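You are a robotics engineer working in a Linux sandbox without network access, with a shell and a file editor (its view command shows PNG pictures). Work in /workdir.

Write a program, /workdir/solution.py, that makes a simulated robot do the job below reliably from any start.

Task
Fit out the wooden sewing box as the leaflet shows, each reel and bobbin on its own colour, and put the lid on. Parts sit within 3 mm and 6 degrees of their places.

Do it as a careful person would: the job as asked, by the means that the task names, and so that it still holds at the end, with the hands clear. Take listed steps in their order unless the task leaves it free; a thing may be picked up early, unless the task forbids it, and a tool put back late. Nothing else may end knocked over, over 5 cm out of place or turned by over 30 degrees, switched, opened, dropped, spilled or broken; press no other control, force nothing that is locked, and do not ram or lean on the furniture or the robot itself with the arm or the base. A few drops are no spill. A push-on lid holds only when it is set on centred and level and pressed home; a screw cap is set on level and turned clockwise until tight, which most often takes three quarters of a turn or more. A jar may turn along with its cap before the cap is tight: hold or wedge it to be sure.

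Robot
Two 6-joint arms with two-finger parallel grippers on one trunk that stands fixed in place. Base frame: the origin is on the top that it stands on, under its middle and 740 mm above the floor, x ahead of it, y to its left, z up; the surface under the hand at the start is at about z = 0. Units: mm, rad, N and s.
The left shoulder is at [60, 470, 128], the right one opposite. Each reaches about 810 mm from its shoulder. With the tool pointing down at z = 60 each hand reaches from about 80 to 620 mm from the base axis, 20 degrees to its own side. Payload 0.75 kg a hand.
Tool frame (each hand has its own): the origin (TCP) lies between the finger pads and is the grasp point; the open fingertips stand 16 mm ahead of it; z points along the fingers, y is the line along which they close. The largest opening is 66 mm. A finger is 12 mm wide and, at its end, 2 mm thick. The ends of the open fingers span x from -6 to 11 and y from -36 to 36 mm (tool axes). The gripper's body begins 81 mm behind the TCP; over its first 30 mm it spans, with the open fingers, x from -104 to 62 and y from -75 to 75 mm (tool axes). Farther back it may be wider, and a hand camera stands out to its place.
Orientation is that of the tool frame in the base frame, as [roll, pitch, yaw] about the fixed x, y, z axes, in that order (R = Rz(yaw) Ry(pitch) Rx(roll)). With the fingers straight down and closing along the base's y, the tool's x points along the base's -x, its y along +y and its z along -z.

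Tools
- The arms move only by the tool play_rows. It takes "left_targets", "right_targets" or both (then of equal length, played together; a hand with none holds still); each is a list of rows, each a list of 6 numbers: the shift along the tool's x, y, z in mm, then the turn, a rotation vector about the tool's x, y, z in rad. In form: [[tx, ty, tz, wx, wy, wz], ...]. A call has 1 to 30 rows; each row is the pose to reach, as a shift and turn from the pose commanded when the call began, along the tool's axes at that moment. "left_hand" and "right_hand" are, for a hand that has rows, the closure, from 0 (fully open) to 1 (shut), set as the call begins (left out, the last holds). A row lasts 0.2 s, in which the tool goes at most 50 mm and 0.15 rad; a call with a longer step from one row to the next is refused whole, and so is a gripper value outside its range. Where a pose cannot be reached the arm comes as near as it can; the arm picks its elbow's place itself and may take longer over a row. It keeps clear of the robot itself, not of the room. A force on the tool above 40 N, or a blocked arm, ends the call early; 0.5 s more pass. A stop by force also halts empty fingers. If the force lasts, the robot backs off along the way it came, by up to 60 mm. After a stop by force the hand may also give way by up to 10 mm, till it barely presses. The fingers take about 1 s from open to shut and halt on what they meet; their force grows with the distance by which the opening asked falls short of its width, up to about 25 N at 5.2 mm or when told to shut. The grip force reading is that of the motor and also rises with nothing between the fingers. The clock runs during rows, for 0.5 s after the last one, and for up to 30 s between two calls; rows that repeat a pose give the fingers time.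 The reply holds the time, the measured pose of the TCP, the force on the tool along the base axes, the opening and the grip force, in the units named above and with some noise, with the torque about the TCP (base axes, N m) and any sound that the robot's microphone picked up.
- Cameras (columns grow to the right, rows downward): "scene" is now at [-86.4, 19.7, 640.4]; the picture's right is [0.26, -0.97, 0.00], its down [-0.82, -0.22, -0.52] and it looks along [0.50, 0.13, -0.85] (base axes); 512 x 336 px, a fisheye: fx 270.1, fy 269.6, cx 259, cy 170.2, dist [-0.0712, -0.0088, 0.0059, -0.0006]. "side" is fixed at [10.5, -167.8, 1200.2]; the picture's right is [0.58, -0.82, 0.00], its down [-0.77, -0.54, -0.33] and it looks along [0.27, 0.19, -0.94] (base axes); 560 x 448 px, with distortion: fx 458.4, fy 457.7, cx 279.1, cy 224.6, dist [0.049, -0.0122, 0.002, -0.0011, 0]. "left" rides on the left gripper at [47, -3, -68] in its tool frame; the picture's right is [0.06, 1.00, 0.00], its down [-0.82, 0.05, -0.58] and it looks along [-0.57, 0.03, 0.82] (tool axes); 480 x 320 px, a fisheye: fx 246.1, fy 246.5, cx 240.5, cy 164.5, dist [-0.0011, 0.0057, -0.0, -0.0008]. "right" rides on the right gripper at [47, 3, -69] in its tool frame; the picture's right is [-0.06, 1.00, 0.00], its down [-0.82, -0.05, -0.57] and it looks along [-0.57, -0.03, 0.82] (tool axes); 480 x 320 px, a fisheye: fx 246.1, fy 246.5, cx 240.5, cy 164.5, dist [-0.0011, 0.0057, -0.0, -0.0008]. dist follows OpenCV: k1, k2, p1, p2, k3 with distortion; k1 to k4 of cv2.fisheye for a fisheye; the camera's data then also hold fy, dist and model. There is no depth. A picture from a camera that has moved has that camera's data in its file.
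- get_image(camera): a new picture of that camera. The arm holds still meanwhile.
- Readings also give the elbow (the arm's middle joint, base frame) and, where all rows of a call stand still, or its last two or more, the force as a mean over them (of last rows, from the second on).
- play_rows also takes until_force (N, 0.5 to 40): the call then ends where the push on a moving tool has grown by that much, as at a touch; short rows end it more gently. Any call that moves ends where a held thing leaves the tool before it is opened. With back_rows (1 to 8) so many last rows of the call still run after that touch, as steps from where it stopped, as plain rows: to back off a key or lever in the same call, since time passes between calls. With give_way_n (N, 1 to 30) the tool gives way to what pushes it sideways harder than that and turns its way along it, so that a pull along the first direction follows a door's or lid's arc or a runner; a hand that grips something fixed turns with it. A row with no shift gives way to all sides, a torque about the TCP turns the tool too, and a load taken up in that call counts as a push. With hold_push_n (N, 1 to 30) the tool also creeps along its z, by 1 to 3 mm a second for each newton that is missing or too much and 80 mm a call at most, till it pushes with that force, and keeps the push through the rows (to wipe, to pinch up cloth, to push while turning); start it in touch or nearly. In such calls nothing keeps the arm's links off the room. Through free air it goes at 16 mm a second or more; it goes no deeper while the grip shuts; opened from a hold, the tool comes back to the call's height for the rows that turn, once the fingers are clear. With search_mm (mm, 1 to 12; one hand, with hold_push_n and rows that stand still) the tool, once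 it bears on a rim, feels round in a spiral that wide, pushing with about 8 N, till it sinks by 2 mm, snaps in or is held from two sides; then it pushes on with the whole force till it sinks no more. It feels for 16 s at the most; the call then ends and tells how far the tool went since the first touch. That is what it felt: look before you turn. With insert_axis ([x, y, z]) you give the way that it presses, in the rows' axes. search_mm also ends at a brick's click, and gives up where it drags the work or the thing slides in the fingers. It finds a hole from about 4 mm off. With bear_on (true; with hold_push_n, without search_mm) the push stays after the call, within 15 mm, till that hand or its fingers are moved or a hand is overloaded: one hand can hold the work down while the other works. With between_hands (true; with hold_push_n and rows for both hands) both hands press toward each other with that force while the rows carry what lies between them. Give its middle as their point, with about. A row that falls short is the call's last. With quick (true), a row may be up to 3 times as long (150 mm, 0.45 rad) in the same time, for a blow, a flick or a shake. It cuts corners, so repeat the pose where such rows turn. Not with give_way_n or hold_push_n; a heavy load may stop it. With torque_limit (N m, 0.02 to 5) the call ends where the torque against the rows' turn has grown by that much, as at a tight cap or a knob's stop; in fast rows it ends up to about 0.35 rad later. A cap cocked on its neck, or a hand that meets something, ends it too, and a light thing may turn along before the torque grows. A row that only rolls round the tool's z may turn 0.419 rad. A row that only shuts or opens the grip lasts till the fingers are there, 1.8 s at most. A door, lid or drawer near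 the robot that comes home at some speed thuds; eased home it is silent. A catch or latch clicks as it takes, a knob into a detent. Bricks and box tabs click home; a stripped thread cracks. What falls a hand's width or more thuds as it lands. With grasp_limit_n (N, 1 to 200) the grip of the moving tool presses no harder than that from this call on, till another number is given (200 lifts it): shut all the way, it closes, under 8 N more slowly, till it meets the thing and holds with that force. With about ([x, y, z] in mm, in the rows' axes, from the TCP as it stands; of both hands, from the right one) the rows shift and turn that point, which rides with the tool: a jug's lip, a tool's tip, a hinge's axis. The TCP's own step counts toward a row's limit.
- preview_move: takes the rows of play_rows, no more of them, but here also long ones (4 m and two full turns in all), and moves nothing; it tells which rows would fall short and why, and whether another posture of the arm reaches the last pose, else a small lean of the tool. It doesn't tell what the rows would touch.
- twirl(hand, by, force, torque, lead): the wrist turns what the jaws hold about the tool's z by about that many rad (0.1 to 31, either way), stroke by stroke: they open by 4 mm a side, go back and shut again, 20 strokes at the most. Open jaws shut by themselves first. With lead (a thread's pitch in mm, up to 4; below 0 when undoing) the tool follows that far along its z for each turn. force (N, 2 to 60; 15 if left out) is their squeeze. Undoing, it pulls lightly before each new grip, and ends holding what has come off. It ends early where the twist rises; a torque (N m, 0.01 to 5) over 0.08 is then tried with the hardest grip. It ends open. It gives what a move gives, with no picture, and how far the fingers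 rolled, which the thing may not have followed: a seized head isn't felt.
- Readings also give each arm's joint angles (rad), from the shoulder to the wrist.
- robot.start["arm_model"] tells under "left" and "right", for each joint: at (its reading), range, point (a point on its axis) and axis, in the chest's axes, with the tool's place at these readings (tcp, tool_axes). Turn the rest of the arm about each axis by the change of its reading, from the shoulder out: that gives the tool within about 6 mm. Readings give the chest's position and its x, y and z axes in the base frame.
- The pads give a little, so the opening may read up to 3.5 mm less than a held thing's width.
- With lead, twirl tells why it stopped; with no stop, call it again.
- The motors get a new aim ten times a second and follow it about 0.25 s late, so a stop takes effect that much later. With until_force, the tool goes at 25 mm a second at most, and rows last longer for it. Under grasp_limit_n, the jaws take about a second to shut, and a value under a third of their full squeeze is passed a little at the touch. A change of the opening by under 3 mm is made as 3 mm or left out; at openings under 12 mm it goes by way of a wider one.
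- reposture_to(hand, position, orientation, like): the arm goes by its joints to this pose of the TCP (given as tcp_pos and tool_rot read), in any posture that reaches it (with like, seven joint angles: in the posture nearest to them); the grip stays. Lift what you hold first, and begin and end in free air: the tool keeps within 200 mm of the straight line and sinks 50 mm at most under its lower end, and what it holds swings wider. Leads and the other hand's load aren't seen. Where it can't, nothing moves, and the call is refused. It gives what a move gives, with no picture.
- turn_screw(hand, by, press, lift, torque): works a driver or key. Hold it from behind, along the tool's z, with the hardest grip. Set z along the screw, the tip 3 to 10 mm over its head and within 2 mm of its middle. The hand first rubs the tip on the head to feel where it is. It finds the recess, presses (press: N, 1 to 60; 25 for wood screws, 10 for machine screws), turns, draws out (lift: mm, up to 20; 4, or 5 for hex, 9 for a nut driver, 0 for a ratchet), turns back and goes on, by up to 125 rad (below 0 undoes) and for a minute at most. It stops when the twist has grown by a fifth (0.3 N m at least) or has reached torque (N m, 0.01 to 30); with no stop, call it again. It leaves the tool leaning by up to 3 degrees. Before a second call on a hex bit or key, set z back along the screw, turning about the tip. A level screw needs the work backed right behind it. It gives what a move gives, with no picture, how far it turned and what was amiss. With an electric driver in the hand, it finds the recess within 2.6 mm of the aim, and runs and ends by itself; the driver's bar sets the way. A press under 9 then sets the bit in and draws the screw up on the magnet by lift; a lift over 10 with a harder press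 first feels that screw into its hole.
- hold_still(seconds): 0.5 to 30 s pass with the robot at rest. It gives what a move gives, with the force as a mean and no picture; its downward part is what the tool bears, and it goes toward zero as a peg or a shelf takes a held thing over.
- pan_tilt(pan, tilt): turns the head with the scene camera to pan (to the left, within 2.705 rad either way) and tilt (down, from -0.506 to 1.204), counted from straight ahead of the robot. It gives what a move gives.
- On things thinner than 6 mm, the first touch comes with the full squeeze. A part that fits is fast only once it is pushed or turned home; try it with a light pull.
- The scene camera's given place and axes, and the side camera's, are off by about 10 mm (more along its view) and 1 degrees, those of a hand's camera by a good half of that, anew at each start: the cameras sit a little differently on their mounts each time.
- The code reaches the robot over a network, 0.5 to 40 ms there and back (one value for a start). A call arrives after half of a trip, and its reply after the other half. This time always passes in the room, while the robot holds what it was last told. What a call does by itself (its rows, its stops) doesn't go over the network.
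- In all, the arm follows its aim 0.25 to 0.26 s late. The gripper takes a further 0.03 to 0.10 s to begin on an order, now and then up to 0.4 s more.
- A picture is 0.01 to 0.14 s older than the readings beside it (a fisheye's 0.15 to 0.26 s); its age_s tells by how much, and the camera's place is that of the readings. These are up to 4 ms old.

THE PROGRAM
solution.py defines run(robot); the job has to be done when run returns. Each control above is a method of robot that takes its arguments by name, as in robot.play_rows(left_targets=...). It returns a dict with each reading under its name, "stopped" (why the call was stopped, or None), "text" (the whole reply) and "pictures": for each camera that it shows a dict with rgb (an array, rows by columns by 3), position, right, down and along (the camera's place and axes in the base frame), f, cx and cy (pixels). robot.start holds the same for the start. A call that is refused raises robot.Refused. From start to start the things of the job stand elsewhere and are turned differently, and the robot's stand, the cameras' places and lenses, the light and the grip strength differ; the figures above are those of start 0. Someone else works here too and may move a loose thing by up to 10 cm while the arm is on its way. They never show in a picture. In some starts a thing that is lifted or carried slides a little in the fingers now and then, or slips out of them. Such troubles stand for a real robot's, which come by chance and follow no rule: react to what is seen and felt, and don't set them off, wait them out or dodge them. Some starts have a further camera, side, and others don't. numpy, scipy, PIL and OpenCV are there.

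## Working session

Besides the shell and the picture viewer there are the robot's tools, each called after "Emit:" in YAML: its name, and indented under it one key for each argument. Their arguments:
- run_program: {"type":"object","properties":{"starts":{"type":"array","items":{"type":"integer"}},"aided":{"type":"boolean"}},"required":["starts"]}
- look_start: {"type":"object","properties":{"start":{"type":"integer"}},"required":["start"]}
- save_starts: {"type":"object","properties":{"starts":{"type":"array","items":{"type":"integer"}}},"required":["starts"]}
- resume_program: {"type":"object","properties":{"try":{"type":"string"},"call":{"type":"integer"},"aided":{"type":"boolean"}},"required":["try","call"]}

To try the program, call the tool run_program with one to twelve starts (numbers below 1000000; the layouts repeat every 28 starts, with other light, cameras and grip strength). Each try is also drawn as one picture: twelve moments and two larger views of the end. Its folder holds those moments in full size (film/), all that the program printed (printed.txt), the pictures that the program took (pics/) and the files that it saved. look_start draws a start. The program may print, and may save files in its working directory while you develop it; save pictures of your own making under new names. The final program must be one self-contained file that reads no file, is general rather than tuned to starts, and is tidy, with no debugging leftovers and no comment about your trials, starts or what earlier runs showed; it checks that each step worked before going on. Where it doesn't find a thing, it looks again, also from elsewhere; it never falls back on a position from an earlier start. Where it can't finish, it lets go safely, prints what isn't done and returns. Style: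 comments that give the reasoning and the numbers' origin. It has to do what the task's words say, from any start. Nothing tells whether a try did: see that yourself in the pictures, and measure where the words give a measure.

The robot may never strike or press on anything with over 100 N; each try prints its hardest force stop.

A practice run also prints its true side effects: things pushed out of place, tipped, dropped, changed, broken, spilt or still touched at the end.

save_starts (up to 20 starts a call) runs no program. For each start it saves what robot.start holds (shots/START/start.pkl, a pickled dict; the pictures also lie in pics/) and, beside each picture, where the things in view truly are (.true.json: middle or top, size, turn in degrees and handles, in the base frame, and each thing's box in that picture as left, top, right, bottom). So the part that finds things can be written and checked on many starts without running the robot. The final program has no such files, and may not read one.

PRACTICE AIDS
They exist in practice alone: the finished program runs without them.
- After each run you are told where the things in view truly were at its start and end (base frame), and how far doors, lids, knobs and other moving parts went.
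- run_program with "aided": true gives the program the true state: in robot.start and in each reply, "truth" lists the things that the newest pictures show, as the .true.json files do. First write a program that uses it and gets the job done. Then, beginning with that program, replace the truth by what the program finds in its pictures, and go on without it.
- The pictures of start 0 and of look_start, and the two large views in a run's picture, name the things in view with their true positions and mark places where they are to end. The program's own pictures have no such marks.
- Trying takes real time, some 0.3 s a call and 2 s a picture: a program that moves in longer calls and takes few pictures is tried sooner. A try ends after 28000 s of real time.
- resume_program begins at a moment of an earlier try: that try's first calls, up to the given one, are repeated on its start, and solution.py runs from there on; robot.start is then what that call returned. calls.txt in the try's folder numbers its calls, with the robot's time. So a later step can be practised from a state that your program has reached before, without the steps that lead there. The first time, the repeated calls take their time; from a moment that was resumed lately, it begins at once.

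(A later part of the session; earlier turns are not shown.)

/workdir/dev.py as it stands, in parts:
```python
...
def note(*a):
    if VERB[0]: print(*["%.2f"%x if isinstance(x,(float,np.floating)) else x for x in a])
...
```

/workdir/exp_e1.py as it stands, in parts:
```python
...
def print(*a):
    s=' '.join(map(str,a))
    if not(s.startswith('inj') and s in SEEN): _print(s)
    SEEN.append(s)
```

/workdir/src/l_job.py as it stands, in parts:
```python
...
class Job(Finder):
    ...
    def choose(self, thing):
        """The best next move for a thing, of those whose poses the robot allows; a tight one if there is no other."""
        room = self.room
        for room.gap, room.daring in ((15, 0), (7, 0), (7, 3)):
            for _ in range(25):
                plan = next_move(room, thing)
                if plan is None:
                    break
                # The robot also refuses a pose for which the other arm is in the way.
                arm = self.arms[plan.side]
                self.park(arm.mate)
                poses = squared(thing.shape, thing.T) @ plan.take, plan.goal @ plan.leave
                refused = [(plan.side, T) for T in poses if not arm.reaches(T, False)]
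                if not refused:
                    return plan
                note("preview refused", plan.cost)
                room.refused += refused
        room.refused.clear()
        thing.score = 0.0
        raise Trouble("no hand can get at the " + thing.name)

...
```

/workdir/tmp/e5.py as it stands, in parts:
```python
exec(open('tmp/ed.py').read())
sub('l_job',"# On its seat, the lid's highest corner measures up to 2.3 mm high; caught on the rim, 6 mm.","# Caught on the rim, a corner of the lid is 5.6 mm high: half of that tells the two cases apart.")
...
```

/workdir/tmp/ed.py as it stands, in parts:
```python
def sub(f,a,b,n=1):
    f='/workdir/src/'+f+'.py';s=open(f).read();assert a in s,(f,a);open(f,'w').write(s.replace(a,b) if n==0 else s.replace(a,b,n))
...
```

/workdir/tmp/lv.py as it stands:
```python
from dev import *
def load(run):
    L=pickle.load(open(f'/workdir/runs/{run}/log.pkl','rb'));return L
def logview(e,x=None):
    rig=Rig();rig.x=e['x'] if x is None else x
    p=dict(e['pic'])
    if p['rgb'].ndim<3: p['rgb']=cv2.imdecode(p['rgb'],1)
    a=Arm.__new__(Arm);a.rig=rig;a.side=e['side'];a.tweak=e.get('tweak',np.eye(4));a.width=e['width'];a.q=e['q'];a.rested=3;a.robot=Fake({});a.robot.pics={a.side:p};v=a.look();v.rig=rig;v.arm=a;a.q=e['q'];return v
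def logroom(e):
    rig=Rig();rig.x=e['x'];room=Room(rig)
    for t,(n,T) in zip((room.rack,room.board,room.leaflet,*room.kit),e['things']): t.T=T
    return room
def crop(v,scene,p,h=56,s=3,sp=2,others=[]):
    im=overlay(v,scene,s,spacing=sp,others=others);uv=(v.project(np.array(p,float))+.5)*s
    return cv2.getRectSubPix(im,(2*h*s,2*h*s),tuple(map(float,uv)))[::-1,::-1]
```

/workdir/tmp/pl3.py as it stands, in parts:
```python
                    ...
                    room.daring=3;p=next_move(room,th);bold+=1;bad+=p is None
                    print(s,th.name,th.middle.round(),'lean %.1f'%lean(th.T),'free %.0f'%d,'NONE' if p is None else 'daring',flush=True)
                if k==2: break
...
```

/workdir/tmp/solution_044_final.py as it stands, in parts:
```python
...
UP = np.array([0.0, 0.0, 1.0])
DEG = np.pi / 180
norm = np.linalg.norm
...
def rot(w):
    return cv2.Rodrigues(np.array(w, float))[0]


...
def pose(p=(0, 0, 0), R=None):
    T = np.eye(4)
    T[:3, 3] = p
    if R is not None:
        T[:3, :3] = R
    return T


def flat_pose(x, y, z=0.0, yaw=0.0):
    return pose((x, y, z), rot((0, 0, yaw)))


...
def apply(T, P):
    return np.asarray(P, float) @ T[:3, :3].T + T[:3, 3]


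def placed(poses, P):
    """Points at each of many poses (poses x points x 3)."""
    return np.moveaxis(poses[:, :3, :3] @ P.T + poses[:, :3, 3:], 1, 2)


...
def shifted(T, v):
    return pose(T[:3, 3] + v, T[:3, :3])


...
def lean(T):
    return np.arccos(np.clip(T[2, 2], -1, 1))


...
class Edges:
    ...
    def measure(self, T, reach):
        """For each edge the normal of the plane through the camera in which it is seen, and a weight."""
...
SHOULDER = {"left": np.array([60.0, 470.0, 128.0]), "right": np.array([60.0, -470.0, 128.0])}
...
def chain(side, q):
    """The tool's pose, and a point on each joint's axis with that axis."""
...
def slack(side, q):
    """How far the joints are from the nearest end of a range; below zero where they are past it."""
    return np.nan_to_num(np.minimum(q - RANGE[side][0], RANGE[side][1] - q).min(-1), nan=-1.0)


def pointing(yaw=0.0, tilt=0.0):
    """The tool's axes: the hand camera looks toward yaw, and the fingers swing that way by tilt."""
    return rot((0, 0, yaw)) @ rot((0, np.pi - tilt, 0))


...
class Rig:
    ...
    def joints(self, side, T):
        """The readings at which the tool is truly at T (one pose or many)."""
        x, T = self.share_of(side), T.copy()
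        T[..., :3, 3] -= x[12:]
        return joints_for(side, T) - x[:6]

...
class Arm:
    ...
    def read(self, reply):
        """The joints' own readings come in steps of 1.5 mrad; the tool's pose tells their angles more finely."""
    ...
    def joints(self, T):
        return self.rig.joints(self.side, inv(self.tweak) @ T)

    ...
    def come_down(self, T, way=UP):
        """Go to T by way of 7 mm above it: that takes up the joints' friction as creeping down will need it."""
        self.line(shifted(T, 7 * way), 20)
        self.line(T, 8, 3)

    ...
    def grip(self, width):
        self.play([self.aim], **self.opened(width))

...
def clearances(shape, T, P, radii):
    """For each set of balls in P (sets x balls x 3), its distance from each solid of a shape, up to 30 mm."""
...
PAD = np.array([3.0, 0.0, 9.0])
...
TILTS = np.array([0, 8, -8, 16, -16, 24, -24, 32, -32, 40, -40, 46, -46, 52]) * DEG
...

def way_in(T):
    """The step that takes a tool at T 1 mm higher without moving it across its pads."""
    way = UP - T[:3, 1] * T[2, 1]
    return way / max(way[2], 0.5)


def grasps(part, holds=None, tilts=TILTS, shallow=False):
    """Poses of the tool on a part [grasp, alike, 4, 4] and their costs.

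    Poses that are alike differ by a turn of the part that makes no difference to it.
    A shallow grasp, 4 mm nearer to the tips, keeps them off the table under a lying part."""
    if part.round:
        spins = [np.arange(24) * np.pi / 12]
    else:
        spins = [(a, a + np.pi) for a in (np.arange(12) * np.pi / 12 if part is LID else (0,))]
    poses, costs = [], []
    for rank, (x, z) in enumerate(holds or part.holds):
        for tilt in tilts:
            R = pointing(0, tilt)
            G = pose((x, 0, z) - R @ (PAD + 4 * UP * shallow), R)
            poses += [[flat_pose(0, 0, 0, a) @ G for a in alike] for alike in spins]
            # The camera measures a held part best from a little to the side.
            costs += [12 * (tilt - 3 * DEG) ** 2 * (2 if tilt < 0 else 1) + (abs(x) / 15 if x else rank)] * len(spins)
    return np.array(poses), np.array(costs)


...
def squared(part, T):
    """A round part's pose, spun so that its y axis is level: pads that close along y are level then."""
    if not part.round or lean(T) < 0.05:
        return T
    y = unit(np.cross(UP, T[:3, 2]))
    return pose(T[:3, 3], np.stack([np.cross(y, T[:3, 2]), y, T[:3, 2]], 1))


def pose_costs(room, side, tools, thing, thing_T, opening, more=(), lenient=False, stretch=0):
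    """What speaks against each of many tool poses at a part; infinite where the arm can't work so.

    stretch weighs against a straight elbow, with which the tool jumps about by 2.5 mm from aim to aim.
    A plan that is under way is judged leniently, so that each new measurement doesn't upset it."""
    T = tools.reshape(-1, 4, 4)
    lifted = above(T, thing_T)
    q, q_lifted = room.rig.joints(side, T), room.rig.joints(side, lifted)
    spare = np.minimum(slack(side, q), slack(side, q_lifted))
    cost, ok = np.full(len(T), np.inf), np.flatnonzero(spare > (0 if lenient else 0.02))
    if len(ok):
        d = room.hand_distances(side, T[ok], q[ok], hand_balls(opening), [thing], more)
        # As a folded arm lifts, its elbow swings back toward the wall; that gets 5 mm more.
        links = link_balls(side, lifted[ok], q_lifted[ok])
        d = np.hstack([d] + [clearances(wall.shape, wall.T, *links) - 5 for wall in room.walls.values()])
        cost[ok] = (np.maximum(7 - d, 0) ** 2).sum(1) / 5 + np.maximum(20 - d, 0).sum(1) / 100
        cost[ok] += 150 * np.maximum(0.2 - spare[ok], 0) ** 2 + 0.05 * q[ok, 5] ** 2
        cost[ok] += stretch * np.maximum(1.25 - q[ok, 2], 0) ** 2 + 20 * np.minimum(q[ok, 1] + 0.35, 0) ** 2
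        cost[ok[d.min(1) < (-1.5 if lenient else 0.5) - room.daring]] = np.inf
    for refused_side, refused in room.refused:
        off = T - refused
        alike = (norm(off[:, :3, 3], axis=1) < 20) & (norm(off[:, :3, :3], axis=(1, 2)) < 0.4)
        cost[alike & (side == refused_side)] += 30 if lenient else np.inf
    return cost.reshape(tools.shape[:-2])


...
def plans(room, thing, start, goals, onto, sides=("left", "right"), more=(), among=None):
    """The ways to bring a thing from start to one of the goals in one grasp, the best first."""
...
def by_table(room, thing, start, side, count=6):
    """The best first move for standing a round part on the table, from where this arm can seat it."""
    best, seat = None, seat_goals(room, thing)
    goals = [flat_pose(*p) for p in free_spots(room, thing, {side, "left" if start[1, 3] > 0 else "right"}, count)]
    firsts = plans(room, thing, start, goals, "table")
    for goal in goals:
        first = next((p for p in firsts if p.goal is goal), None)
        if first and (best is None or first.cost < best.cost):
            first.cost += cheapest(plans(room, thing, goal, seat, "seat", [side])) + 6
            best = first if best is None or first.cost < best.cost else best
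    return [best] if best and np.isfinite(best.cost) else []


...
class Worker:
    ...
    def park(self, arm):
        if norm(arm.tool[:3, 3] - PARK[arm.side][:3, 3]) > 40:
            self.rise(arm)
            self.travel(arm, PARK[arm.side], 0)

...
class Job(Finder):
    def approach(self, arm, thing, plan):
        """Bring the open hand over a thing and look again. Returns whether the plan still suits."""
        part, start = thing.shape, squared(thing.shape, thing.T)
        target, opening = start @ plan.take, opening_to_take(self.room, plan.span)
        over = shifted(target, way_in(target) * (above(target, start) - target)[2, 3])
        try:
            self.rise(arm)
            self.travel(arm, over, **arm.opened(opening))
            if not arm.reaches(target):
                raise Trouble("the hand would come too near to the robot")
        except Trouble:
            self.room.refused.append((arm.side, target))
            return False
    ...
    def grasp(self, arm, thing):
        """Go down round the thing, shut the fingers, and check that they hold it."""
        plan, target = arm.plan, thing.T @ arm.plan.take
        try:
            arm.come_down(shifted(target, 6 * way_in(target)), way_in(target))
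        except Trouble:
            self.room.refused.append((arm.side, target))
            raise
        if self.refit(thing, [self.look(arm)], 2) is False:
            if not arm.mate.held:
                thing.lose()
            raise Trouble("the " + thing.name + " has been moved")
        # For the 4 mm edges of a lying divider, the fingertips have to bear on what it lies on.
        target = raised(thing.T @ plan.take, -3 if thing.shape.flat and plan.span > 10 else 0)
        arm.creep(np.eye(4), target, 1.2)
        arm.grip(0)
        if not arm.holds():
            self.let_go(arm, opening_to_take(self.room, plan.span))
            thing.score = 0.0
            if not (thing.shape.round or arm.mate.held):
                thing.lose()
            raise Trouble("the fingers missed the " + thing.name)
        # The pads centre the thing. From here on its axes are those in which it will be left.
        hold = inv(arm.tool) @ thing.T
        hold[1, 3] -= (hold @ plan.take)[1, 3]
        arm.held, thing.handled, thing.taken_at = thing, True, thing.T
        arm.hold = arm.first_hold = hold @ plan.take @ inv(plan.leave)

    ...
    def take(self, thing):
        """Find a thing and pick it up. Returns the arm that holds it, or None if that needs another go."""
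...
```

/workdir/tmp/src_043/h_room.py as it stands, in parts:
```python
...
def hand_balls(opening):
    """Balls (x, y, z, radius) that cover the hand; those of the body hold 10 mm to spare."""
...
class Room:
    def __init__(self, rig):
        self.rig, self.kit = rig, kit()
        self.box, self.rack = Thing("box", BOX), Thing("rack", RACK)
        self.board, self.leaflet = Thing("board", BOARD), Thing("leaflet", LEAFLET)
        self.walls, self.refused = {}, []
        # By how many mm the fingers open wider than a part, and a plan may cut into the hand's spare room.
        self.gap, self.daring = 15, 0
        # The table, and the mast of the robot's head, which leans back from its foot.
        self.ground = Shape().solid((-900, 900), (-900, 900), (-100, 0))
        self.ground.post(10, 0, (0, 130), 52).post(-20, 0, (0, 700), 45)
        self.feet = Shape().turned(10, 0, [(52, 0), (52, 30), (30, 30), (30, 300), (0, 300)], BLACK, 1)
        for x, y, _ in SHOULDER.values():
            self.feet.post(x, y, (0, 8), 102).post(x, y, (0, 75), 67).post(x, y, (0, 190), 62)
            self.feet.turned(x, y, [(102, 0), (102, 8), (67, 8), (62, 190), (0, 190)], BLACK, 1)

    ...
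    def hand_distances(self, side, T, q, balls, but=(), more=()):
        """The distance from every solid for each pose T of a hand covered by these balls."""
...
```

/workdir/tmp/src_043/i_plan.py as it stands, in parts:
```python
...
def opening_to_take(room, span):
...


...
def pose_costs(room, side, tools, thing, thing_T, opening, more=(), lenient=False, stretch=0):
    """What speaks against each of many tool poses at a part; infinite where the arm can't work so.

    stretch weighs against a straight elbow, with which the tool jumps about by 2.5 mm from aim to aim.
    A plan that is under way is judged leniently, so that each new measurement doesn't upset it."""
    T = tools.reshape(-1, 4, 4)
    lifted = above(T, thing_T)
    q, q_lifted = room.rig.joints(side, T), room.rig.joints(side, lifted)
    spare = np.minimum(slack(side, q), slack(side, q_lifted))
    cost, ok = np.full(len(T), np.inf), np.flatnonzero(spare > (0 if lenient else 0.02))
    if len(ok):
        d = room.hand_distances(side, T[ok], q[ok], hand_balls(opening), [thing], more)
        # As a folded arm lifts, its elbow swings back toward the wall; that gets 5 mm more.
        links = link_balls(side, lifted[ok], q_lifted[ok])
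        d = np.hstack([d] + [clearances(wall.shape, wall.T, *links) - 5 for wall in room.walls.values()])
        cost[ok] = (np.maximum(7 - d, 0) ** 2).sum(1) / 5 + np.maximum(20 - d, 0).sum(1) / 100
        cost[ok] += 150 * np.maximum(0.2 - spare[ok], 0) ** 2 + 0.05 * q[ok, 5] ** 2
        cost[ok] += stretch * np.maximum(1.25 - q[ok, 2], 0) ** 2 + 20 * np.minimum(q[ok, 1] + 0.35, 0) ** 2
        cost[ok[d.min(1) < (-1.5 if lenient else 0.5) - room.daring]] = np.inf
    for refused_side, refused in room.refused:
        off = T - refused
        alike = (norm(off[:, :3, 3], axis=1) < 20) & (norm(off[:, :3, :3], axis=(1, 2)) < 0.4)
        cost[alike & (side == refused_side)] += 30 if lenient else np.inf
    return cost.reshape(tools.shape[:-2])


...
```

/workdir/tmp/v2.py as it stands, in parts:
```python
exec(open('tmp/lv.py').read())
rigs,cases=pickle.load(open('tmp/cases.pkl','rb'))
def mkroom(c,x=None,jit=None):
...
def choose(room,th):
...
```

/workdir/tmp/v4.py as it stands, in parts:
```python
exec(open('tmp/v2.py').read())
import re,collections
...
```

```bash
cd /workdir && cp -r src tmp/src_044 && cat tmp/ed.py && cat > tmp/e6.py <<'EOF'
exec(open('tmp/ed.py').read())
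sub('src/h_room.py','''        # By how many mm the fingers open wider than a part, and a plan may cut into the hand's spare room.
        self.gap, self.daring = 15, 0
''','''        # By how many mm the fingers open wider than a part, and a plan may cut into the hand's spare room;
        # and within what turn a pose counts as like one that was refused.
        self.gap, self.daring, self.alike = 15, 0, 16 * DEG
''')
sub('src/i_plan.py','''        cost[ok[d.min(1) < (-1.5 if lenient else 0.5) - room.daring]] = np.inf
''','''        # The robot keeps the fingers 105 to 117 mm from the shoulder's axis, as its previews tell.
        near = norm((placed(T[ok], balls[balls[:, 3] == 0, :3]) - SHOULDER[side])[..., :2], axis=2).min(1)
        cost[ok] += np.maximum(122 - near, 0) ** 2 / 15
        cost[ok[d.min(1) < (-1.5 if lenient else 0.5) - room.daring]] = np.inf
''')
sub('src/i_plan.py','''        d = room.hand_distances(side, T[ok], q[ok], hand_balls(opening), [thing], more)
''','''        balls = hand_balls(opening)
        d = room.hand_distances(side, T[ok], q[ok], balls, [thing], more)
''')
sub('src/i_plan.py','''(norm(off[:, :3, :3], axis=(1, 2)) < 0.4)''','''(norm(off[:, :3, :3], axis=(1, 2)) < np.sqrt(2) * room.alike)''')
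sub('src/l_job.py','''        for room.gap, room.daring in ((15, 0), (7, 0), (7, 3)):
''','''        for room.gap, room.daring, alike in ((15, 0, 16), (7, 0, 16), (7, 0, 5), (7, 3, 16), (7, 3, 5)):
            room.alike = alike * DEG
''')
sub('src/l_job.py','''                # The robot also refuses a pose for which the other arm is in the way.
                arm = self.arms[plan.side]
                self.park(arm.mate)
''','''                # What the robot refuses also depends on the other arm and on the fingers' opening.
                arm = self.arms[plan.side]
                self.park(arm.mate)
                arm.grip(opening_to_take(room, plan.span))
''')
sub('src/l_job.py','''                room.refused += refused
''','''                room.refused += refused
            # Grasps are tried every 15 degrees round a part's axis; the next round tries between them.
            thing.T = thing.T @ flat_pose(0, 0, 0, 6 * DEG * thing.shape.round)
''')
EOF
./py tmp/e6.py; diff -r tmp/src_044 src | head -60
```

```text
def sub(f,a,b,n=1):
    f='/workdir/src/'+f+'.py';s=open(f).read();assert a in s,(f,a);open(f,'w').write(s.replace(a,b) if n==0 else s.replace(a,b,n))
def cut(f,a,b,new):
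    f='/workdir/src/'+f+'.py';s=open(f).read();i=s.index(a);j=s.index(b,i) if b else len(s);open(f,'w').write(s[:i]+new+s[j:])Traceback (most recent call last):
  File "/workdir/tmp/e6.py", line 2, in <module>
    sub('src/h_room.py','''        # By how many mm the fingers open wider than a part, and a plan may cut into the hand's spare room.
    ~~~^^^^^^^^^^^^^^^^^^^^^^^^^^^^^^^^^^^^^^^^^^^^^^^^^^^^^^^^^^^^^^^^^^^^^^^^^^^^^^^^^^^^^^^^^^^^^^^^^^^^^^^^^^^^^^^^^^^^^^^^^^^^^^^
            self.gap, self.daring = 15, 0
            ^^^^^^^^^^^^^^^^^^^^^^^^^^^^^
    ...<2 lines>...
            self.gap, self.daring, self.alike = 15, 0, 16 * DEG
            ^^^^^^^^^^^^^^^^^^^^^^^^^^^^^^^^^^^^^^^^^^^^^^^^^^^
    ''')
    ^^^^
  File "<string>", line 2, in sub
FileNotFoundError: [Errno 2] No such file or directory: '/workdir/src/src/h_room.py.py'
```

```bash
cd /workdir && sed -i "s#'src/\([a-z_]*\)\.py'#'\1'#" tmp/e6.py && ./py tmp/e6.py; diff -r tmp/src_044 src
cat > tmp/v6.py <<'EOF'
# Monte Carlo of choose() against a model of the robot's refusals: old or new sources
import sys,glob,os
which=sys.argv[1]
src=open('dev.py').read().replace('/workdir/src/',f'/workdir/{which}/');exec(src)
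exec(open('tmp/lv.py').read().replace('from dev import *',''))
exec(open('tmp/v2.py').read().replace("exec(open('tmp/lv.py').read())",''))
def margin(room,side,T,w):
    Tr=chain(side,room.rig.joints(side,T))[0]
    return min(norm((apply(Tr,(-2.6,k*(w/2+1),-20))-SHOULDER[side])[:2]) for k in(-1,1))-138
class A:
    def __init__(s,side,room): s.side,s.room,s.width,s.mate,s.n=side,room,66,None,0
    def grip(s,w): s.width=w
    def reaches(s,T,straight=True): s.n+=1;return margin(s.room,s.side,T,s.width)>0
c=next(c for c in cases if c['run']==sys.argv[2] and c['name']==sys.argv[3])
rng=np.random.default_rng(0)
for i in range(int(sys.argv[4])):
    room,th=mkroom(c,rigs[rng.integers(len(rigs))],rng.normal(size=6)*(3,2,.3,0,0,.1 if 'tape' in c['name'] else .03))
    job=Job.__new__(Job);job.room=room;job.rig=room.rig;job.arms={s:A(s,room) for s in SHOULDER};job.park=lambda a:None
    t0=time.time()
    try:
        p=job.choose(th);T=squared(th.shape,th.T)@p.take;w=opening_to_take(room,p.span)
        d=room.hand_distances(p.side,T[None],room.rig.joints(p.side,T)[None],hand_balls(w),[th]).min()
        print(i,'gap',room.gap,'daring',room.daring,p.onto,'%.1f'%p.cost,'lean %.1f'%lean(p.goal),'margin %.1f clear %.1f tilt %.0f'%(margin(room,p.side,T,w),d,lean(T@pose(R=rot((np.pi,0,0))))/DEG),'previews',job.arms['left'].n,'%.0fs'%(time.time()-t0),flush=True)
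    except Trouble: print(i,'NONE',th.middle,'previews',job.arms['left'].n,'%.0fs'%(time.time()-t0),flush=True)
EOF
(./py tmp/v6.py tmp/src_044 038_start118 "tape measure" 14 > tmp/o1.txt 2>&1 &) ; ./py tmp/v6.py src 038_start118 "tape measure" 14; echo; cat tmp/o1.txt
```

```text
diff -r tmp/src_044/h_room.py src/h_room.py
77,78c77,79
<         # By how many mm the fingers open wider than a part, and a plan may cut into the hand's spare room.
<         self.gap, self.daring = 15, 0
---
>         # By how many mm the fingers open wider than a part, and a plan may cut into the hand's spare room;
>         # and within what turn a pose counts as like one that was refused.
>         self.gap, self.daring, self.alike = 15, 0, 16 * DEG
diff -r tmp/src_044/i_plan.py src/i_plan.py
89c89,90
<         d = room.hand_distances(side, T[ok], q[ok], hand_balls(opening), [thing], more)
---
>         balls = hand_balls(opening)
>         d = room.hand_distances(side, T[ok], q[ok], balls, [thing], more)
95a97,99
>         # The robot keeps the fingers 105 to 117 mm from the shoulder's axis, as its previews tell.
>         near = norm((placed(T[ok], balls[balls[:, 3] == 0, :3]) - SHOULDER[side])[..., :2], axis=2).min(1)
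>         cost[ok] += np.maximum(122 - near, 0) ** 2 / 15
99c103
<         alike = (norm(off[:, :3, 3], axis=1) < 20) & (norm(off[:, :3, :3], axis=(1, 2)) < 0.4)
---
>         alike = (norm(off[:, :3, 3], axis=1) < 20) & (norm(off[:, :3, :3], axis=(1, 2)) < np.sqrt(2) * room.alike)
diff -r tmp/src_044/l_job.py src/l_job.py
75c75,76
<         for room.gap, room.daring in ((15, 0), (7, 0), (7, 3)):
---
>         for room.gap, room.daring, alike in ((15, 0, 16), (7, 0, 16), (7, 0, 5), (7, 3, 16), (7, 3, 5)):
>             room.alike = alike * DEG
80c81
<                 # The robot also refuses a pose for which the other arm is in the way.
---
>                 # What the robot refuses also depends on the other arm and on the fingers' opening.
82a84
>                 arm.grip(opening_to_take(room, plan.span))
88a91,92
>             # Grasps are tried every 15 degrees round a part's axis; the next round tries between them.
>             thing.T = thing.T @ flat_pose(0, 0, 0, 6 * DEG * thing.shape.round)
0 gap 15 daring 0 table 36.4 lean 0.0 margin 1.9 clear 1.1 tilt 32 previews 4 5s
1 gap 7 daring 3 table 44.6 lean 0.0 margin 2.2 clear -2.4 tilt 40 previews 68 139s
2 NONE [186.72 527.44  11.07] previews 70 90s
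3 gap 7 daring 3 table 33.3 lean 0.0 margin 0.9 clear 3.5 tilt 46 previews 50 66s
4 NONE [187.68 527.99  11.3 ] previews 72 93s
5 gap 15 daring 0 table 29.5 lean 0.0 margin 0.7 clear 5.5 tilt 32 previews 2 2s
6 gap 7 daring 3 table 38.5 lean 0.0 margin 3.4 clear 1.2 tilt 40 previews 48 81s
7 gap 15 daring 0 table 29.2 lean 0.0 margin 0.4 clear 4.4 tilt 46 previews 2 3s
8 gap 15 daring 0 table 30.3 lean 0.0 margin 2.7 clear 4.1 tilt 32 previews 4 8s
Still running in the background as job /tmp/bash_jobs.1000/18e00735dad3 (pid 16888).
```

```bash
cd /workdir && cat /tmp/bash_jobs.1000/18e00735dad3/stdout | tail -8; echo; cat tmp/o1.txt; kill -- -$(cat /tmp/bash_jobs.1000/18e00735dad3/pid) 2>/dev/null; pkill -f tmp/v6.py
```

```text
5 gap 15 daring 0 table 29.5 lean 0.0 margin 0.7 clear 5.5 tilt 32 previews 2 2s
6 gap 7 daring 3 table 38.5 lean 0.0 margin 3.4 clear 1.2 tilt 40 previews 48 81s
7 gap 15 daring 0 table 29.2 lean 0.0 margin 0.4 clear 4.4 tilt 46 previews 2 3s
8 gap 15 daring 0 table 30.3 lean 0.0 margin 2.7 clear 4.1 tilt 32 previews 4 8s
9 NONE [188.47 528.03  10.88] previews 78 116s
10 gap 15 daring 0 table 28.5 lean 0.0 margin 4.3 clear 5.7 tilt 40 previews 4 8s
11 gap 15 daring 0 table 27.7 lean 0.0 margin 3.3 clear 6.2 tilt 32 previews 2 5s
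12 gap 7 daring 0 table 25.8 lean 0.0 margin 1.0 clear 5.8 tilt 40 previews 24 40s

0 gap 15 daring 0 table 31.5 lean 0.0 margin 1.9 clear 1.1 tilt 32 previews 12 17s
1 NONE [193.27 527.5   10.85] previews 18 24s
2 NONE [186.72 527.44  11.07] previews 18 23s
3 NONE [190.06 531.64  11.03] previews 14 23s
4 NONE [187.68 527.99  11.3 ] previews 14 28s
5 gap 15 daring 0 table 24.9 lean 0.0 margin 0.7 clear 5.5 tilt 32 previews 10 11s
6 NONE [186.67 531.94  11.64] previews 14 27s
7 gap 15 daring 0 table 29.1 lean 0.0 margin 2.4 clear 7.7 tilt 52 previews 16 25s
8 gap 15 daring 0 table 27.0 lean 0.0 margin 2.7 clear 4.1 tilt 32 previews 12 14s
9 NONE [188.47 528.03  10.88] previews 16 26s
10 gap 15 daring 0 table 27.1 lean 0.0 margin 4.3 clear 5.7 tilt 40 previews 12 13s
11 gap 15 daring 0 table 24.6 lean 0.0 margin 3.3 clear 6.2 tilt 32 previews 10 12s
12 NONE [196.44 529.29  11.04] previews 20 34s
13 NONE [192.34 530.07  11.62] previews 14 32s
```

```bash
cd /workdir && cat > tmp/v7.py <<'EOF'
exec(open('tmp/v2.py').read())
def margin(room,side,T,w):
    Tr=chain(side,room.rig.joints(side,T))[0]
    return min(norm((apply(Tr,(-2.6,k*(w/2+1),-20))-SHOULDER[side])[:2]) for k in(-1,1))-138
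c=next(c for c in cases if c['run']=='038_start118' and c['name']=='tape measure')
rng=np.random.default_rng(0);res={}
for i in range(14):
    room,th=mkroom(c,rigs[rng.integers(len(rigs))],rng.normal(size=6)*(3,2,.3,0,0,.1))
    walls=list(room.walls.values())
    for name,leans,z in (('flat',[0],18.5),('lean7',[-7,7],16),('lean10',[-10,10],15.5)):
        G=[]
        for l in leans:
            for t in TILTS[5:]:
                R=rot((l*DEG,0,0))@pointing(0,t);g=pose((0,0,z)-R@PAD,R);G+=[flat_pose(0,0,0,a)@g for a in np.arange(48)*np.pi/24]
        T=th.T@np.array(G);q=room.rig.joints('left',T);ok=slack('left',q)>0.02;T,q=T[ok],q[ok]
        for w in (63.5,55.5):
            b=hand_balls(w);d=room.hand_distances('left',T,q,b,[th]+walls).min(1)
            dw=np.min([clearances(x.shape,x.T,placed(T,b[:,:3]),b[:,3]).min(1) for x in walls],0)
            for k in (0.5,-2.5,-8.5):
                j=np.flatnonzero((d>0.5)&(dw>k))
                res.setdefault((name,w,k),[]).append(max([margin(room,'left',T[a],w) for a in j],default=-99))
for k,v in res.items(): print(k,np.sort(np.round(v)).astype(int))
EOF
./py tmp/v7.py
```

```text
('flat', 63.5, 0.5) [-6 -5 -3 -3 -2 -1  0  1  2  3  4  5  6  7]
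('flat', 63.5, -2.5) [-6 -3 -3 -2 -1  0  1  1  3  4  4  5  6  7]
('flat', 63.5, -8.5) [-2 -1  0  1  1  3  3  5  6  6  7  7  7  8]
('flat', 55.5, 0.5) [-4 -3 -1 -1 -1  2  2  3  4  5  6  8  8 10]
('flat', 55.5, -2.5) [-4 -1 -1 -1  1  2  3  3  5  6  6  8  8 10]
('flat', 55.5, -8.5) [-1  1  1  3  3  4  4  6  8  8  9  9 10 10]
('lean7', 63.5, 0.5) [-4 -2 -2  1  2  3  5  5  5  6  7  7  8 13]
('lean7', 63.5, -2.5) [-2  2  2  3  3  5  5  6  7  8  8 10 12 13]
('lean7', 63.5, -8.5) [ 3  3  7  7  8  8  9 10 11 11 13 14 15 18]
('lean7', 55.5, 0.5) [-3 -1  0  2  3  4  6  6  6  8  9  9 10 14]
('lean7', 55.5, -2.5) [ 0  3  3  4  5  6  6  8  8  9 11 11 13 14]
('lean7', 55.5, -8.5) [ 4  5  8  8  8 10 11 11 11 12 14 15 16 18]
('lean10', 63.5, 0.5) [ 1  3  3  4  4  6  7  7  8  9 10 11 12 12]
('lean10', 63.5, -2.5) [ 3  3  4  6  7  8  9 10 10 11 13 13 15 17]
('lean10', 63.5, -8.5) [ 7  8  9 10 12 12 12 13 13 14 15 16 16 19]
('lean10', 55.5, 0.5) [ 2  4  4  5  6  7  8  8  9 11 11 12 13 14]
('lean10', 55.5, -2.5) [ 4  4  4  7  8  9 11 11 11 12 14 14 16 18]
('lean10', 55.5, -8.5) [ 7  9  9 11 12 12 13 14 14 14 16 17 17 19]
```

```bash
cd /workdir && cat > tmp/v8.py <<'EOF'
exec(open('tmp/v2.py').read())
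def margin(room,side,T,w):
    Tr=chain(side,room.rig.joints(side,T))[0]
    return min(norm((apply(Tr,(-2.6,k*(w/2+1),-20))-SHOULDER[side])[:2]) for k in(-1,1))-138
c=next(c for c in cases if c['run']=='038_start118' and c['name']=='tape measure')
rng=np.random.default_rng(0);res={}
for i in range(8):
    room,th=mkroom(c,rigs[rng.integers(len(rigs))],rng.normal(size=6)*(3,2,.3,0,0,.1))
    for w in (14,):
      for asides in ([0],[-30,30]):
        for yaw in np.arange(-105,1,15)*DEG:
            way=np.array([np.cos(yaw),np.sin(yaw),0])
            T=np.array([pose(th.T[:3,3]-way*(24+s)+UP*8-R@(3,0,16.5),R) for s in (4,10,16,22,28) for a in asides for k in (0,np.pi) for t in TILTS for R in [pointing(yaw+k+a*DEG,t)]])
            q=room.rig.joints('left',T);ok=slack('left',q)>0.02;T,q=T[ok],q[ok]
            b=hand_balls(w);d=room.hand_distances('left',T,q,b).min(1)
            j=np.flatnonzero(d>3)
            res.setdefault((w,asides[0],round(yaw/DEG)),[]).append(max([min(margin(room,'left',shifted(T[a],way*s),w) for s in (0,25,50)) for a in j],default=-99))
for k,v in res.items(): print(k,np.sort(np.round(v)).astype(int))
EOF
./py tmp/v8.py
```

```text
(14, 0, -105) [-99 -99 -99 -99 -99 -99 -99 -99]
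(14, 0, -90) [-99 -99 -99 -99 -99 -99 -99 -99]
(14, 0, -75) [-99 -99 -99 -99 -99 -99 -99 -99]
(14, 0, -60) [-99 -99 -99 -99 -99 -99 -99 -99]
(14, 0, -45) [-99 -99 -99 -99 -99 -99 -99 -99]
(14, 0, -30) [-99 -99 -99 -99 -99 -99 -99 -99]
(14, 0, -15) [-99 -99 -99 -99 -99 -99 -99 -99]
(14, 0, 0) [-99 -99 -99 -99 -99 -99 -99 -99]
(14, -30, -105) [-99 -99 -99 -99 -99 -99 -99 -99]
(14, -30, -90) [-99 -99 -99 -99 -99 -99 -99 -99]
(14, -30, -75) [-99 -99 -99 -99 -99 -99 -99 -99]
(14, -30, -60) [-99 -99 -99 -99 -99 -99 -99 -99]
(14, -30, -45) [-99 -99 -99 -99 -99 -99 -99 -99]
(14, -30, -30) [-99 -99 -99 -99 -99 -99 -99 -99]
(14, -30, -15) [-99 -99 -99 -99 -99 -99 -99 -99]
(14, -30, 0) [-99 -99 -99 -99 -99 -99 -99 -99]
```

```bash
cd /workdir && cat > tmp/e7.py <<'EOF'
exec(open('tmp/ed.py').read())
sub('h_room','''        # By how many mm the fingers open wider than a part, and a plan may cut into the hand's spare room;
        # and within what turn a pose counts as like one that was refused.
        self.gap, self.daring, self.alike = 15, 0, 16 * DEG
''','''        # By how many mm the fingers open wider than a part, and a plan may cut into the hand's spare room;
        # and whether the hand may lean sideways.
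        self.gap, self.daring, self.sidelong = 15, 0, False
''')
sub('i_plan','''def grasps(part, holds=None, tilts=TILTS, shallow=False):''','''def grasps(part, holds=None, tilts=TILTS, shallow=False, rolls=(0,)):''')
sub('i_plan','''    A shallow grasp, 4 mm nearer to the tips, keeps them off the table under a lying part."""''',
'''    A shallow grasp, 4 mm nearer to the tips, keeps them off the table under a lying part.
    Rolled sideways, the hand goes a little lower, so that the higher finger still meets the part."""''')
sub('i_plan','''        for tilt in tilts:
            R = pointing(0, tilt)
            G = pose((x, 0, z) - R @ (PAD + 4 * UP * shallow), R)
''','''        for tilt, roll in itertools.product(tilts, rolls):
            R = rot((roll, 0, 0)) @ pointing(0, tilt)
            G = pose((x, 0, z - abs(roll) * part.width / 4) - R @ (PAD + 4 * UP * shallow), R)
''')
sub('i_plan','''    for refused_side, refused in room.refused:
        off = T - refused
        alike = (norm(off[:, :3, 3], axis=1) < 20) & (norm(off[:, :3, :3], axis=(1, 2)) < np.sqrt(2) * room.alike)
''','''    # Poses within 20 mm and 16 degrees of a refused one are left out; in a tight corner, within 4 degrees.
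    for refused_side, refused in room.refused:
        off, turn = T - refused, 0.1 if room.sidelong else 0.4
        alike = (norm(off[:, :3, 3], axis=1) < 20) & (norm(off[:, :3, :3], axis=(1, 2)) < turn)
''')
sub('i_plan','''    firsts = plans(room, thing, start, goals, "table")
    for goal in goals:
''','''    # Leant by 10 degrees the hand's body stands 17 mm aside, and both fingers still meet the flat tape measure.
    among = grasps(thing.shape, rolls=(-10 * DEG, 10 * DEG)) if room.sidelong and lean(start) < 1 else None
    firsts = plans(room, thing, start, goals, "table", among=among)
    for goal in goals:
''')
sub('l_job','''        for room.gap, room.daring, alike in ((15, 0, 16), (7, 0, 16), (7, 0, 5), (7, 3, 16), (7, 3, 5)):
            room.alike = alike * DEG
''','''        rounds = (15, 0, False), (7, 0, False), (15, 0, True), (7, 3, False), (11, 3, True)
        for room.gap, room.daring, room.sidelong in rounds:
''')
EOF
./py tmp/e7.py; sed -i "s/'daring',room.daring,/'daring',room.daring,room.sidelong,/; s/rng=np.random.default_rng(0)/rng=np.random.default_rng(int(sys.argv[5]))/" tmp/v6.py
(timeout 550 ./py tmp/v6.py src 038_start118 "tape measure" 14 1 > tmp/o1.txt 2>&1 &) ; timeout 550 ./py tmp/v6.py src 038_start118 "tape measure" 14 0; echo; cat tmp/o1.txt
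```

```text
0 gap 15 daring 0 False table 36.4 lean 0.0 margin 1.9 clear 1.1 tilt 32 previews 4 6s
1 gap 11 daring 3 True table 37.1 lean 0.0 margin 0.9 clear 0.8 tilt 19 previews 70 133s
2 gap 15 daring 0 True table 36.7 lean 0.0 margin 2.0 clear 2.1 tilt 34 previews 18 26s
3 gap 15 daring 0 True table 35.5 lean 0.0 margin 2.2 clear 2.1 tilt 34 previews 18 26s
4 gap 15 daring 0 True table 39.1 lean 0.0 margin 1.4 clear 0.7 tilt 26 previews 20 30s
5 gap 15 daring 0 False table 29.5 lean 0.0 margin 0.7 clear 5.5 tilt 32 previews 2 3s
6 gap 15 daring 0 True table 45.8 lean 0.0 margin 1.5 clear 1.4 tilt 41 previews 24 36s
7 gap 15 daring 0 False table 29.2 lean 0.0 margin 0.4 clear 4.4 tilt 46 previews 2 3s
8 gap 15 daring 0 False table 30.3 lean 0.0 margin 2.7 clear 4.1 tilt 32 previews 4 5s
9 gap 11 daring 3 True table 39.7 lean 0.0 margin 0.8 clear 0.8 tilt 26 previews 70 100s
10 gap 15 daring 0 False table 28.5 lean 0.0 margin 4.3 clear 5.7 tilt 40 previews 4 5s
11 gap 15 daring 0 False table 27.7 lean 0.0 margin 3.3 clear 6.2 tilt 32 previews 2 2s
12 gap 15 daring 0 True table 33.3 lean 0.0 margin 4.8 clear 2.1 tilt 33 previews 24 35s
13 gap 11 daring 3 True table 35.5 lean 0.0 margin 4.6 clear 2.2 tilt 34 previews 68 107s

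0 gap 7 daring 0 False table 38.5 lean 0.0 margin 1.3 clear 0.8 tilt 24 previews 16 26s
1 gap 15 daring 0 False table 30.8 lean 0.0 margin 4.2 clear 6.6 tilt 52 previews 2 5s
2 gap 11 daring 3 True table 36.8 lean 0.0 margin 3.8 clear 2.0 tilt 34 previews 66 135s
3 gap 15 daring 0 True table 32.8 lean 0.0 margin 3.4 clear 2.7 tilt 26 previews 16 24s
4 gap 15 daring 0 True table 37.8 lean 0.0 margin 0.4 clear 2.3 tilt 34 previews 18 25s
5 gap 11 daring 3 True table 41.5 lean 0.0 margin 1.8 clear -0.8 tilt 26 previews 80 138s
6 gap 11 daring 3 True table 36.4 lean 0.0 margin 2.8 clear 2.6 tilt 34 previews 70 105s
7 gap 15 daring 0 True table 33.4 lean 0.0 margin 2.1 clear 2.4 tilt 33 previews 22 34s
8 gap 15 daring 0 True table 36.0 lean 0.0 margin 6.1 clear 1.9 tilt 33 previews 16 23s
```

```bash
cd /workdir && pkill -f tmp/v6.py; rm -r src && cp -r tmp/src_044 src && cat > tmp/e8.py <<'EOF'
exec(open('tmp/ed.py').read())
sub('h_room','''        # By how many mm the fingers open wider than a part, and a plan may cut into the hand's spare room.
        self.gap, self.daring = 15, 0
''','''        # By how many mm the fingers open wider than a part, and a plan may cut into the hand's spare room;
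        # and whether the part is in a corner, where grasps are sought more finely.
        self.gap, self.daring, self.cornered = 15, 0, False
''')
sub('i_plan','''def grasps(part, holds=None, tilts=TILTS, shallow=False):''','''def grasps(part, holds=None, tilts=TILTS, shallow=False, fine=False):''')
sub('i_plan','''    A shallow grasp, 4 mm nearer to the tips, keeps them off the table under a lying part."""
    if part.round:
        spins = [np.arange(24) * np.pi / 12]
''','''    A shallow grasp, 4 mm nearer to the tips, keeps them off the table under a lying part.
    A fine search also rolls the hand sideways by 10 degrees, which takes its body 17 mm off a wall;
    it then goes a little lower, so that the higher finger still meets the part."""
    if part.round:
        spins = [np.arange(0, 360, 5 if fine else 15) * DEG]
''')
sub('i_plan','''        for tilt in tilts:
            R = pointing(0, tilt)
            G = pose((x, 0, z) - R @ (PAD + 4 * UP * shallow), R)
''','''        for tilt, roll in itertools.product(tilts, (0, -10 * DEG, 10 * DEG) if fine else (0,)):
            R = rot((roll, 0, 0)) @ pointing(0, tilt)
            G = pose((x, 0, z - abs(roll) * part.width / 4) - R @ (PAD + 4 * UP * shallow), R)
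''')
sub('i_plan','''        cost[ok[d.min(1) < (-1.5 if lenient else 0.5) - room.daring]] = np.inf
    for refused_side, refused in room.refused:
        off = T - refused
        alike = (norm(off[:, :3, 3], axis=1) < 20) & (norm(off[:, :3, :3], axis=(1, 2)) < 0.4)
''','''        cost[ok[d.min(1) < (-1.5 if lenient else 0.5) - room.daring]] = np.inf
    # The robot's previews refuse a pose whose fingers it reads within some 138 mm of the shoulder's axis.
    for i in np.flatnonzero(np.isfinite(cost) & (norm(T[:, :2, 3] - SHOULDER[side][:2], axis=1) < 185)):
        fingers = apply(chain(side, q[i])[0], [(0, k * opening / 2, -20) for k in (-1, 1)]) - SHOULDER[side]
        cost[i] += min(max(145 - norm(fingers[:, :2], axis=1).min(), 0) ** 2 / 10, 30)
    # Poses within 20 mm and 16 degrees of a refused one are left out; in a corner, within 4 degrees.
    for refused_side, refused in room.refused:
        off, turn = T - refused, 0.1 if room.cornered else 0.4
        alike = (norm(off[:, :3, 3], axis=1) < 20) & (norm(off[:, :3, :3], axis=(1, 2)) < turn)
''')
sub('i_plan','''    firsts = plans(room, thing, start, goals, "table")
    for goal in goals:
''','''    among = grasps(thing.shape, fine=True) if room.cornered and lean(start) < 1 else None
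    firsts = plans(room, thing, start, goals, "table", among=among)
    for goal in goals:
''')
sub('l_job','''        for room.gap, room.daring in ((15, 0), (7, 0), (7, 3)):
''','''        rounds = (15, 0, False), (7, 0, False), (13, 0, True), (7, 3, False), (9, 3, True)
        for room.gap, room.daring, room.cornered in rounds:
''')
sub('l_job','''                # The robot also refuses a pose for which the other arm is in the way.
                arm = self.arms[plan.side]
                self.park(arm.mate)
''','''                # What the robot refuses also depends on the other arm and on the fingers' opening.
                arm = self.arms[plan.side]
                self.park(arm.mate)
                arm.grip(opening_to_take(room, plan.span))
''')
EOF
./py tmp/e8.py; sed -i "s/room.sidelong/room.cornered/" tmp/v6.py
(timeout 550 ./py tmp/v6.py src 038_start118 "tape measure" 14 1 > tmp/o1.txt 2>&1 &) ; timeout 550 ./py tmp/v6.py src 038_start118 "tape measure" 14 0; echo; cat tmp/o1.txt
```

```text
0 gap 15 daring 0 False table 34.7 lean 0.0 margin 4.3 clear 1.0 tilt 40 previews 4 6s
1 gap 13 daring 0 True table 35.1 lean 0.0 margin 4.4 clear 2.1 tilt 33 previews 18 35s
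2 gap 13 daring 0 True table 34.5 lean 0.0 margin 4.7 clear 2.3 tilt 34 previews 16 29s
3 gap 13 daring 0 True table 32.8 lean 0.0 margin 1.7 clear 3.2 tilt 40 previews 18 31s
4 gap 13 daring 0 True table 39.0 lean 0.0 margin 3.2 clear 2.5 tilt 34 previews 16 30s
5 gap 15 daring 0 False table 28.5 lean 0.0 margin 3.0 clear 6.5 tilt 40 previews 2 3s
6 gap 13 daring 0 True table 33.8 lean 0.0 margin 6.0 clear 2.8 tilt 34 previews 14 26s
7 gap 15 daring 0 False table 29.9 lean 0.0 margin 2.4 clear 7.7 tilt 52 previews 2 3s
8 gap 15 daring 0 False table 30.0 lean 0.0 margin 0.5 clear 9.9 tilt 46 previews 2 3s
9 gap 13 daring 0 True table 39.9 lean 0.0 margin 1.5 clear 2.1 tilt 34 previews 20 35s
10 gap 15 daring 0 False table 28.2 lean 0.0 margin 4.3 clear 5.7 tilt 40 previews 2 3s
11 gap 15 daring 0 False table 26.4 lean 0.0 margin 5.7 clear 6.3 tilt 40 previews 2 3s
12 gap 15 daring 0 False table 38.3 lean 0.0 margin 0.9 clear 0.9 tilt 40 previews 4 5s
13 gap 13 daring 0 True table 36.9 lean 0.0 margin 1.3 clear 2.8 tilt 34 previews 18 38s

0 gap 13 daring 0 True table 28.2 lean 0.0 margin 2.9 clear 9.8 tilt 40 previews 16 30s
1 gap 15 daring 0 False table 28.8 lean 0.0 margin 4.2 clear 6.6 tilt 52 previews 2 3s
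2 gap 13 daring 0 True table 39.3 lean 0.0 margin 0.4 clear 2.5 tilt 34 previews 16 29s
3 gap 15 daring 0 False table 30.0 lean 0.0 margin 1.5 clear 8.4 tilt 40 previews 2 3s
4 gap 13 daring 0 True table 32.7 lean 0.0 margin 6.6 clear 2.5 tilt 34 previews 18 38s
5 gap 13 daring 0 True table 38.4 lean 0.0 margin 1.9 clear 2.6 tilt 34 previews 22 46s
6 gap 13 daring 0 True table 41.6 lean 0.0 margin 3.4 clear 1.3 tilt 34 previews 18 35s
7 gap 13 daring 0 True table 38.4 lean 0.0 margin 0.7 clear 2.6 tilt 34 previews 18 33s
8 gap 13 daring 0 True table 34.7 lean 0.0 margin 4.7 clear 2.1 tilt 34 previews 16 29s
9 gap 15 daring 0 False table 34.5 lean 0.0 margin 0.2 clear 4.4 tilt 46 previews 2 2s
```

```bash
cd /workdir && pkill -f tmp/v6.py; grep -n "way_in" src/*.py && cat > tmp/e9.py <<'EOF'
exec(open('tmp/ed.py').read())
sub('i_plan','''def way_in(T):
    """The step that takes a tool at T 1 mm higher without moving it across its pads."""
    way = UP - T[:3, 1] * T[2, 1]
''','''def way_in(T, thing_T):
    """The step that takes a tool at T 1 mm higher; at a thing that leans, without moving it across its pads."""
    way = UP - T[:3, 1] * T[2, 1] * (lean(thing_T) > 0.05)
''')
sub('l_job','way_in(target) * (above','way_in(target, start) * (above')
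sub('l_job','''        plan, target = arm.plan, thing.T @ arm.plan.take
        try:
            arm.come_down(shifted(target, 6 * way_in(target)), way_in(target))
''','''        plan, target = arm.plan, thing.T @ arm.plan.take
        way = way_in(target, thing.T)
        try:
            arm.come_down(shifted(target, 6 * way), way)
''')
EOF
./py tmp/e9.py; grep -n "way_in" src/*.py; cat > exp_roll.py <<'EOF'

_grasps=grasps
def grasps(part,*a,**k):
    G,c=_grasps(part,*a,**k)
    if k.get('fine'):
        keep=np.abs(G[:,0,2,1])>0.1;G,c=G[keep][:,::3],c[keep]
    return G,c
_nm=next_move
def next_move(room,thing):
    if thing.shape.round and not thing.handled and lean(thing.T)<0.05 and thing.name not in('green bobbin','blue bobbin','red bobbin','red reel'):
        room.cornered,room.gap=True,13
        o=by_table(room,thing,thing.T,'left') or by_table(room,thing,thing.T,'right')
        room.cornered=False
        if o:
            note('ROLLED',thing.name,o[0].cost,lean(o[0].take@pose(R=rot((np.pi,0,0))))/DEG);return o[0]
    return _nm(room,thing)
EOF
cat exp_prev.py | sed -n 1,12p >> exp_roll.py; tail -12 exp_roll.py; ./build exp_roll.py
```

```text
src/i_plan.py:24:def way_in(T):
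src/l_job.py:14:        over = shifted(target, way_in(target) * (above(target, start) - target)[2, 3])
src/l_job.py:47:            arm.come_down(shifted(target, 6 * way_in(target)), way_in(target))
src/i_plan.py:24:def way_in(T, thing_T):
src/l_job.py:14:        over = shifted(target, way_in(target, start) * (above(target, start) - target)[2, 3])
src/l_job.py:46:        way = way_in(target, thing.T)

_reaches=Arm.reaches
def reaches_logged(a,T,straight=True):
    real=a.robot
    class F:
        def preview_move(s,**k): s.o=real.preview_move(**k);return s.o
    f=a.robot=F();f.o=None
    try: r=_reaches(a,T,straight)
    finally: a.robot=real
    if not r: note('PREVIEW',a.side,straight,T[:3,3],(a.joints(T)*100).round(),'w',a.width,f.o and f.o['text'])
    return r
Arm.reaches=reaches_logged
```

Emit:
run_program:
  starts: [202]
  aided: true

```text
start 202: the program ran to its end; ended at 1407 s after 1358 calls; force stops 0; side effects: none; picture: runs/048_start202/film.png
truly, at the start (base frame, mm): wooden sewing box middle [262.0, -10.0, 34.0], turned -91.0 degrees; long divider middle [320.0, -301.0, 30.0], turned 6.0 degrees; short divider middle [316.0, -269.0, 30.0], turned 6.0 degrees; short divider middle [313.0, -237.0, 30.0], turned 6.0 degrees; red cotton reel middle [163.0, 310.0, 30.0], turned -154.0 degrees; red plastic bobbin middle [268.0, 217.0, 21.0], turned -93.0 degrees; blue cotton reel middle [488.0, 296.0, 22.0], turned -144.0 degrees; blue plastic bobbin middle [278.0, 397.0, 21.0], turned -93.0 degrees; green cotton reel middle [240.0, 167.0, 25.0], turned -173.0 degrees; green plastic bobbin middle [275.0, 337.0, 21.0], turned -93.0 degrees; yellow cotton reel middle [415.0, 309.0, 22.0], turned -149.0 degrees; yellow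 plastic bobbin middle [272.0, 277.0, 21.0], turned -93.0 degrees; pincushion middle [348.0, 531.0, 18.0], turned -160.0 degrees; round tape measure middle [198.0, 526.0, 11.0], turned -127.0 degrees; silver thimble middle [528.0, 402.0, 11.0], turned 45.0 degrees; needle case middle [201.0, 421.0, 33.0], turned 122.0 degrees
truly, at the end (base frame, mm): wooden sewing box middle [262.0, -10.0, 34.0], turned -91.0 degrees; long divider middle [262.0, -10.0, 32.0], turned 89.0 degrees; short divider middle [262.0, -55.0, 32.0], turned 179.0 degrees; short divider middle [263.0, 34.0, 32.0], turned -1.0 degrees; red cotton reel middle [309.0, 97.0, 32.0], turned 114.0 degrees; red plastic bobbin middle [326.0, 7.0, 44.0], turned -1.0 degrees; blue cotton reel middle [304.0, -119.0, 32.0], turned 159.0 degrees; blue plastic bobbin middle [287.0, -30.0, 44.0], turned -90.0 degrees; green cotton reel middle [305.0, -79.0, 32.0], turned -35.0 degrees; green plastic bobbin middle [288.0, 8.0, 44.0], turned -80.0 degrees; yellow cotton reel middle [308.0, 56.0, 32.0], turned 148.0 degrees; yellow plastic bobbin middle [325.0, -30.0, 44.0], turned 143.0 degrees; pincushion middle [221.0, 78.0, 28.0], turned -173.0 degrees; round tape measure middle [216.0, -96.0, 21.0], turned 98.0 degrees; silver thimble middle [219.0, 12.0, 41.0], turned -102.0 degrees; needle case middle [219.0, -30.0, 35.0], turned 58.0 degrees
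The box is fitted out and its lid is on.
cpu 145 pictures 244
```

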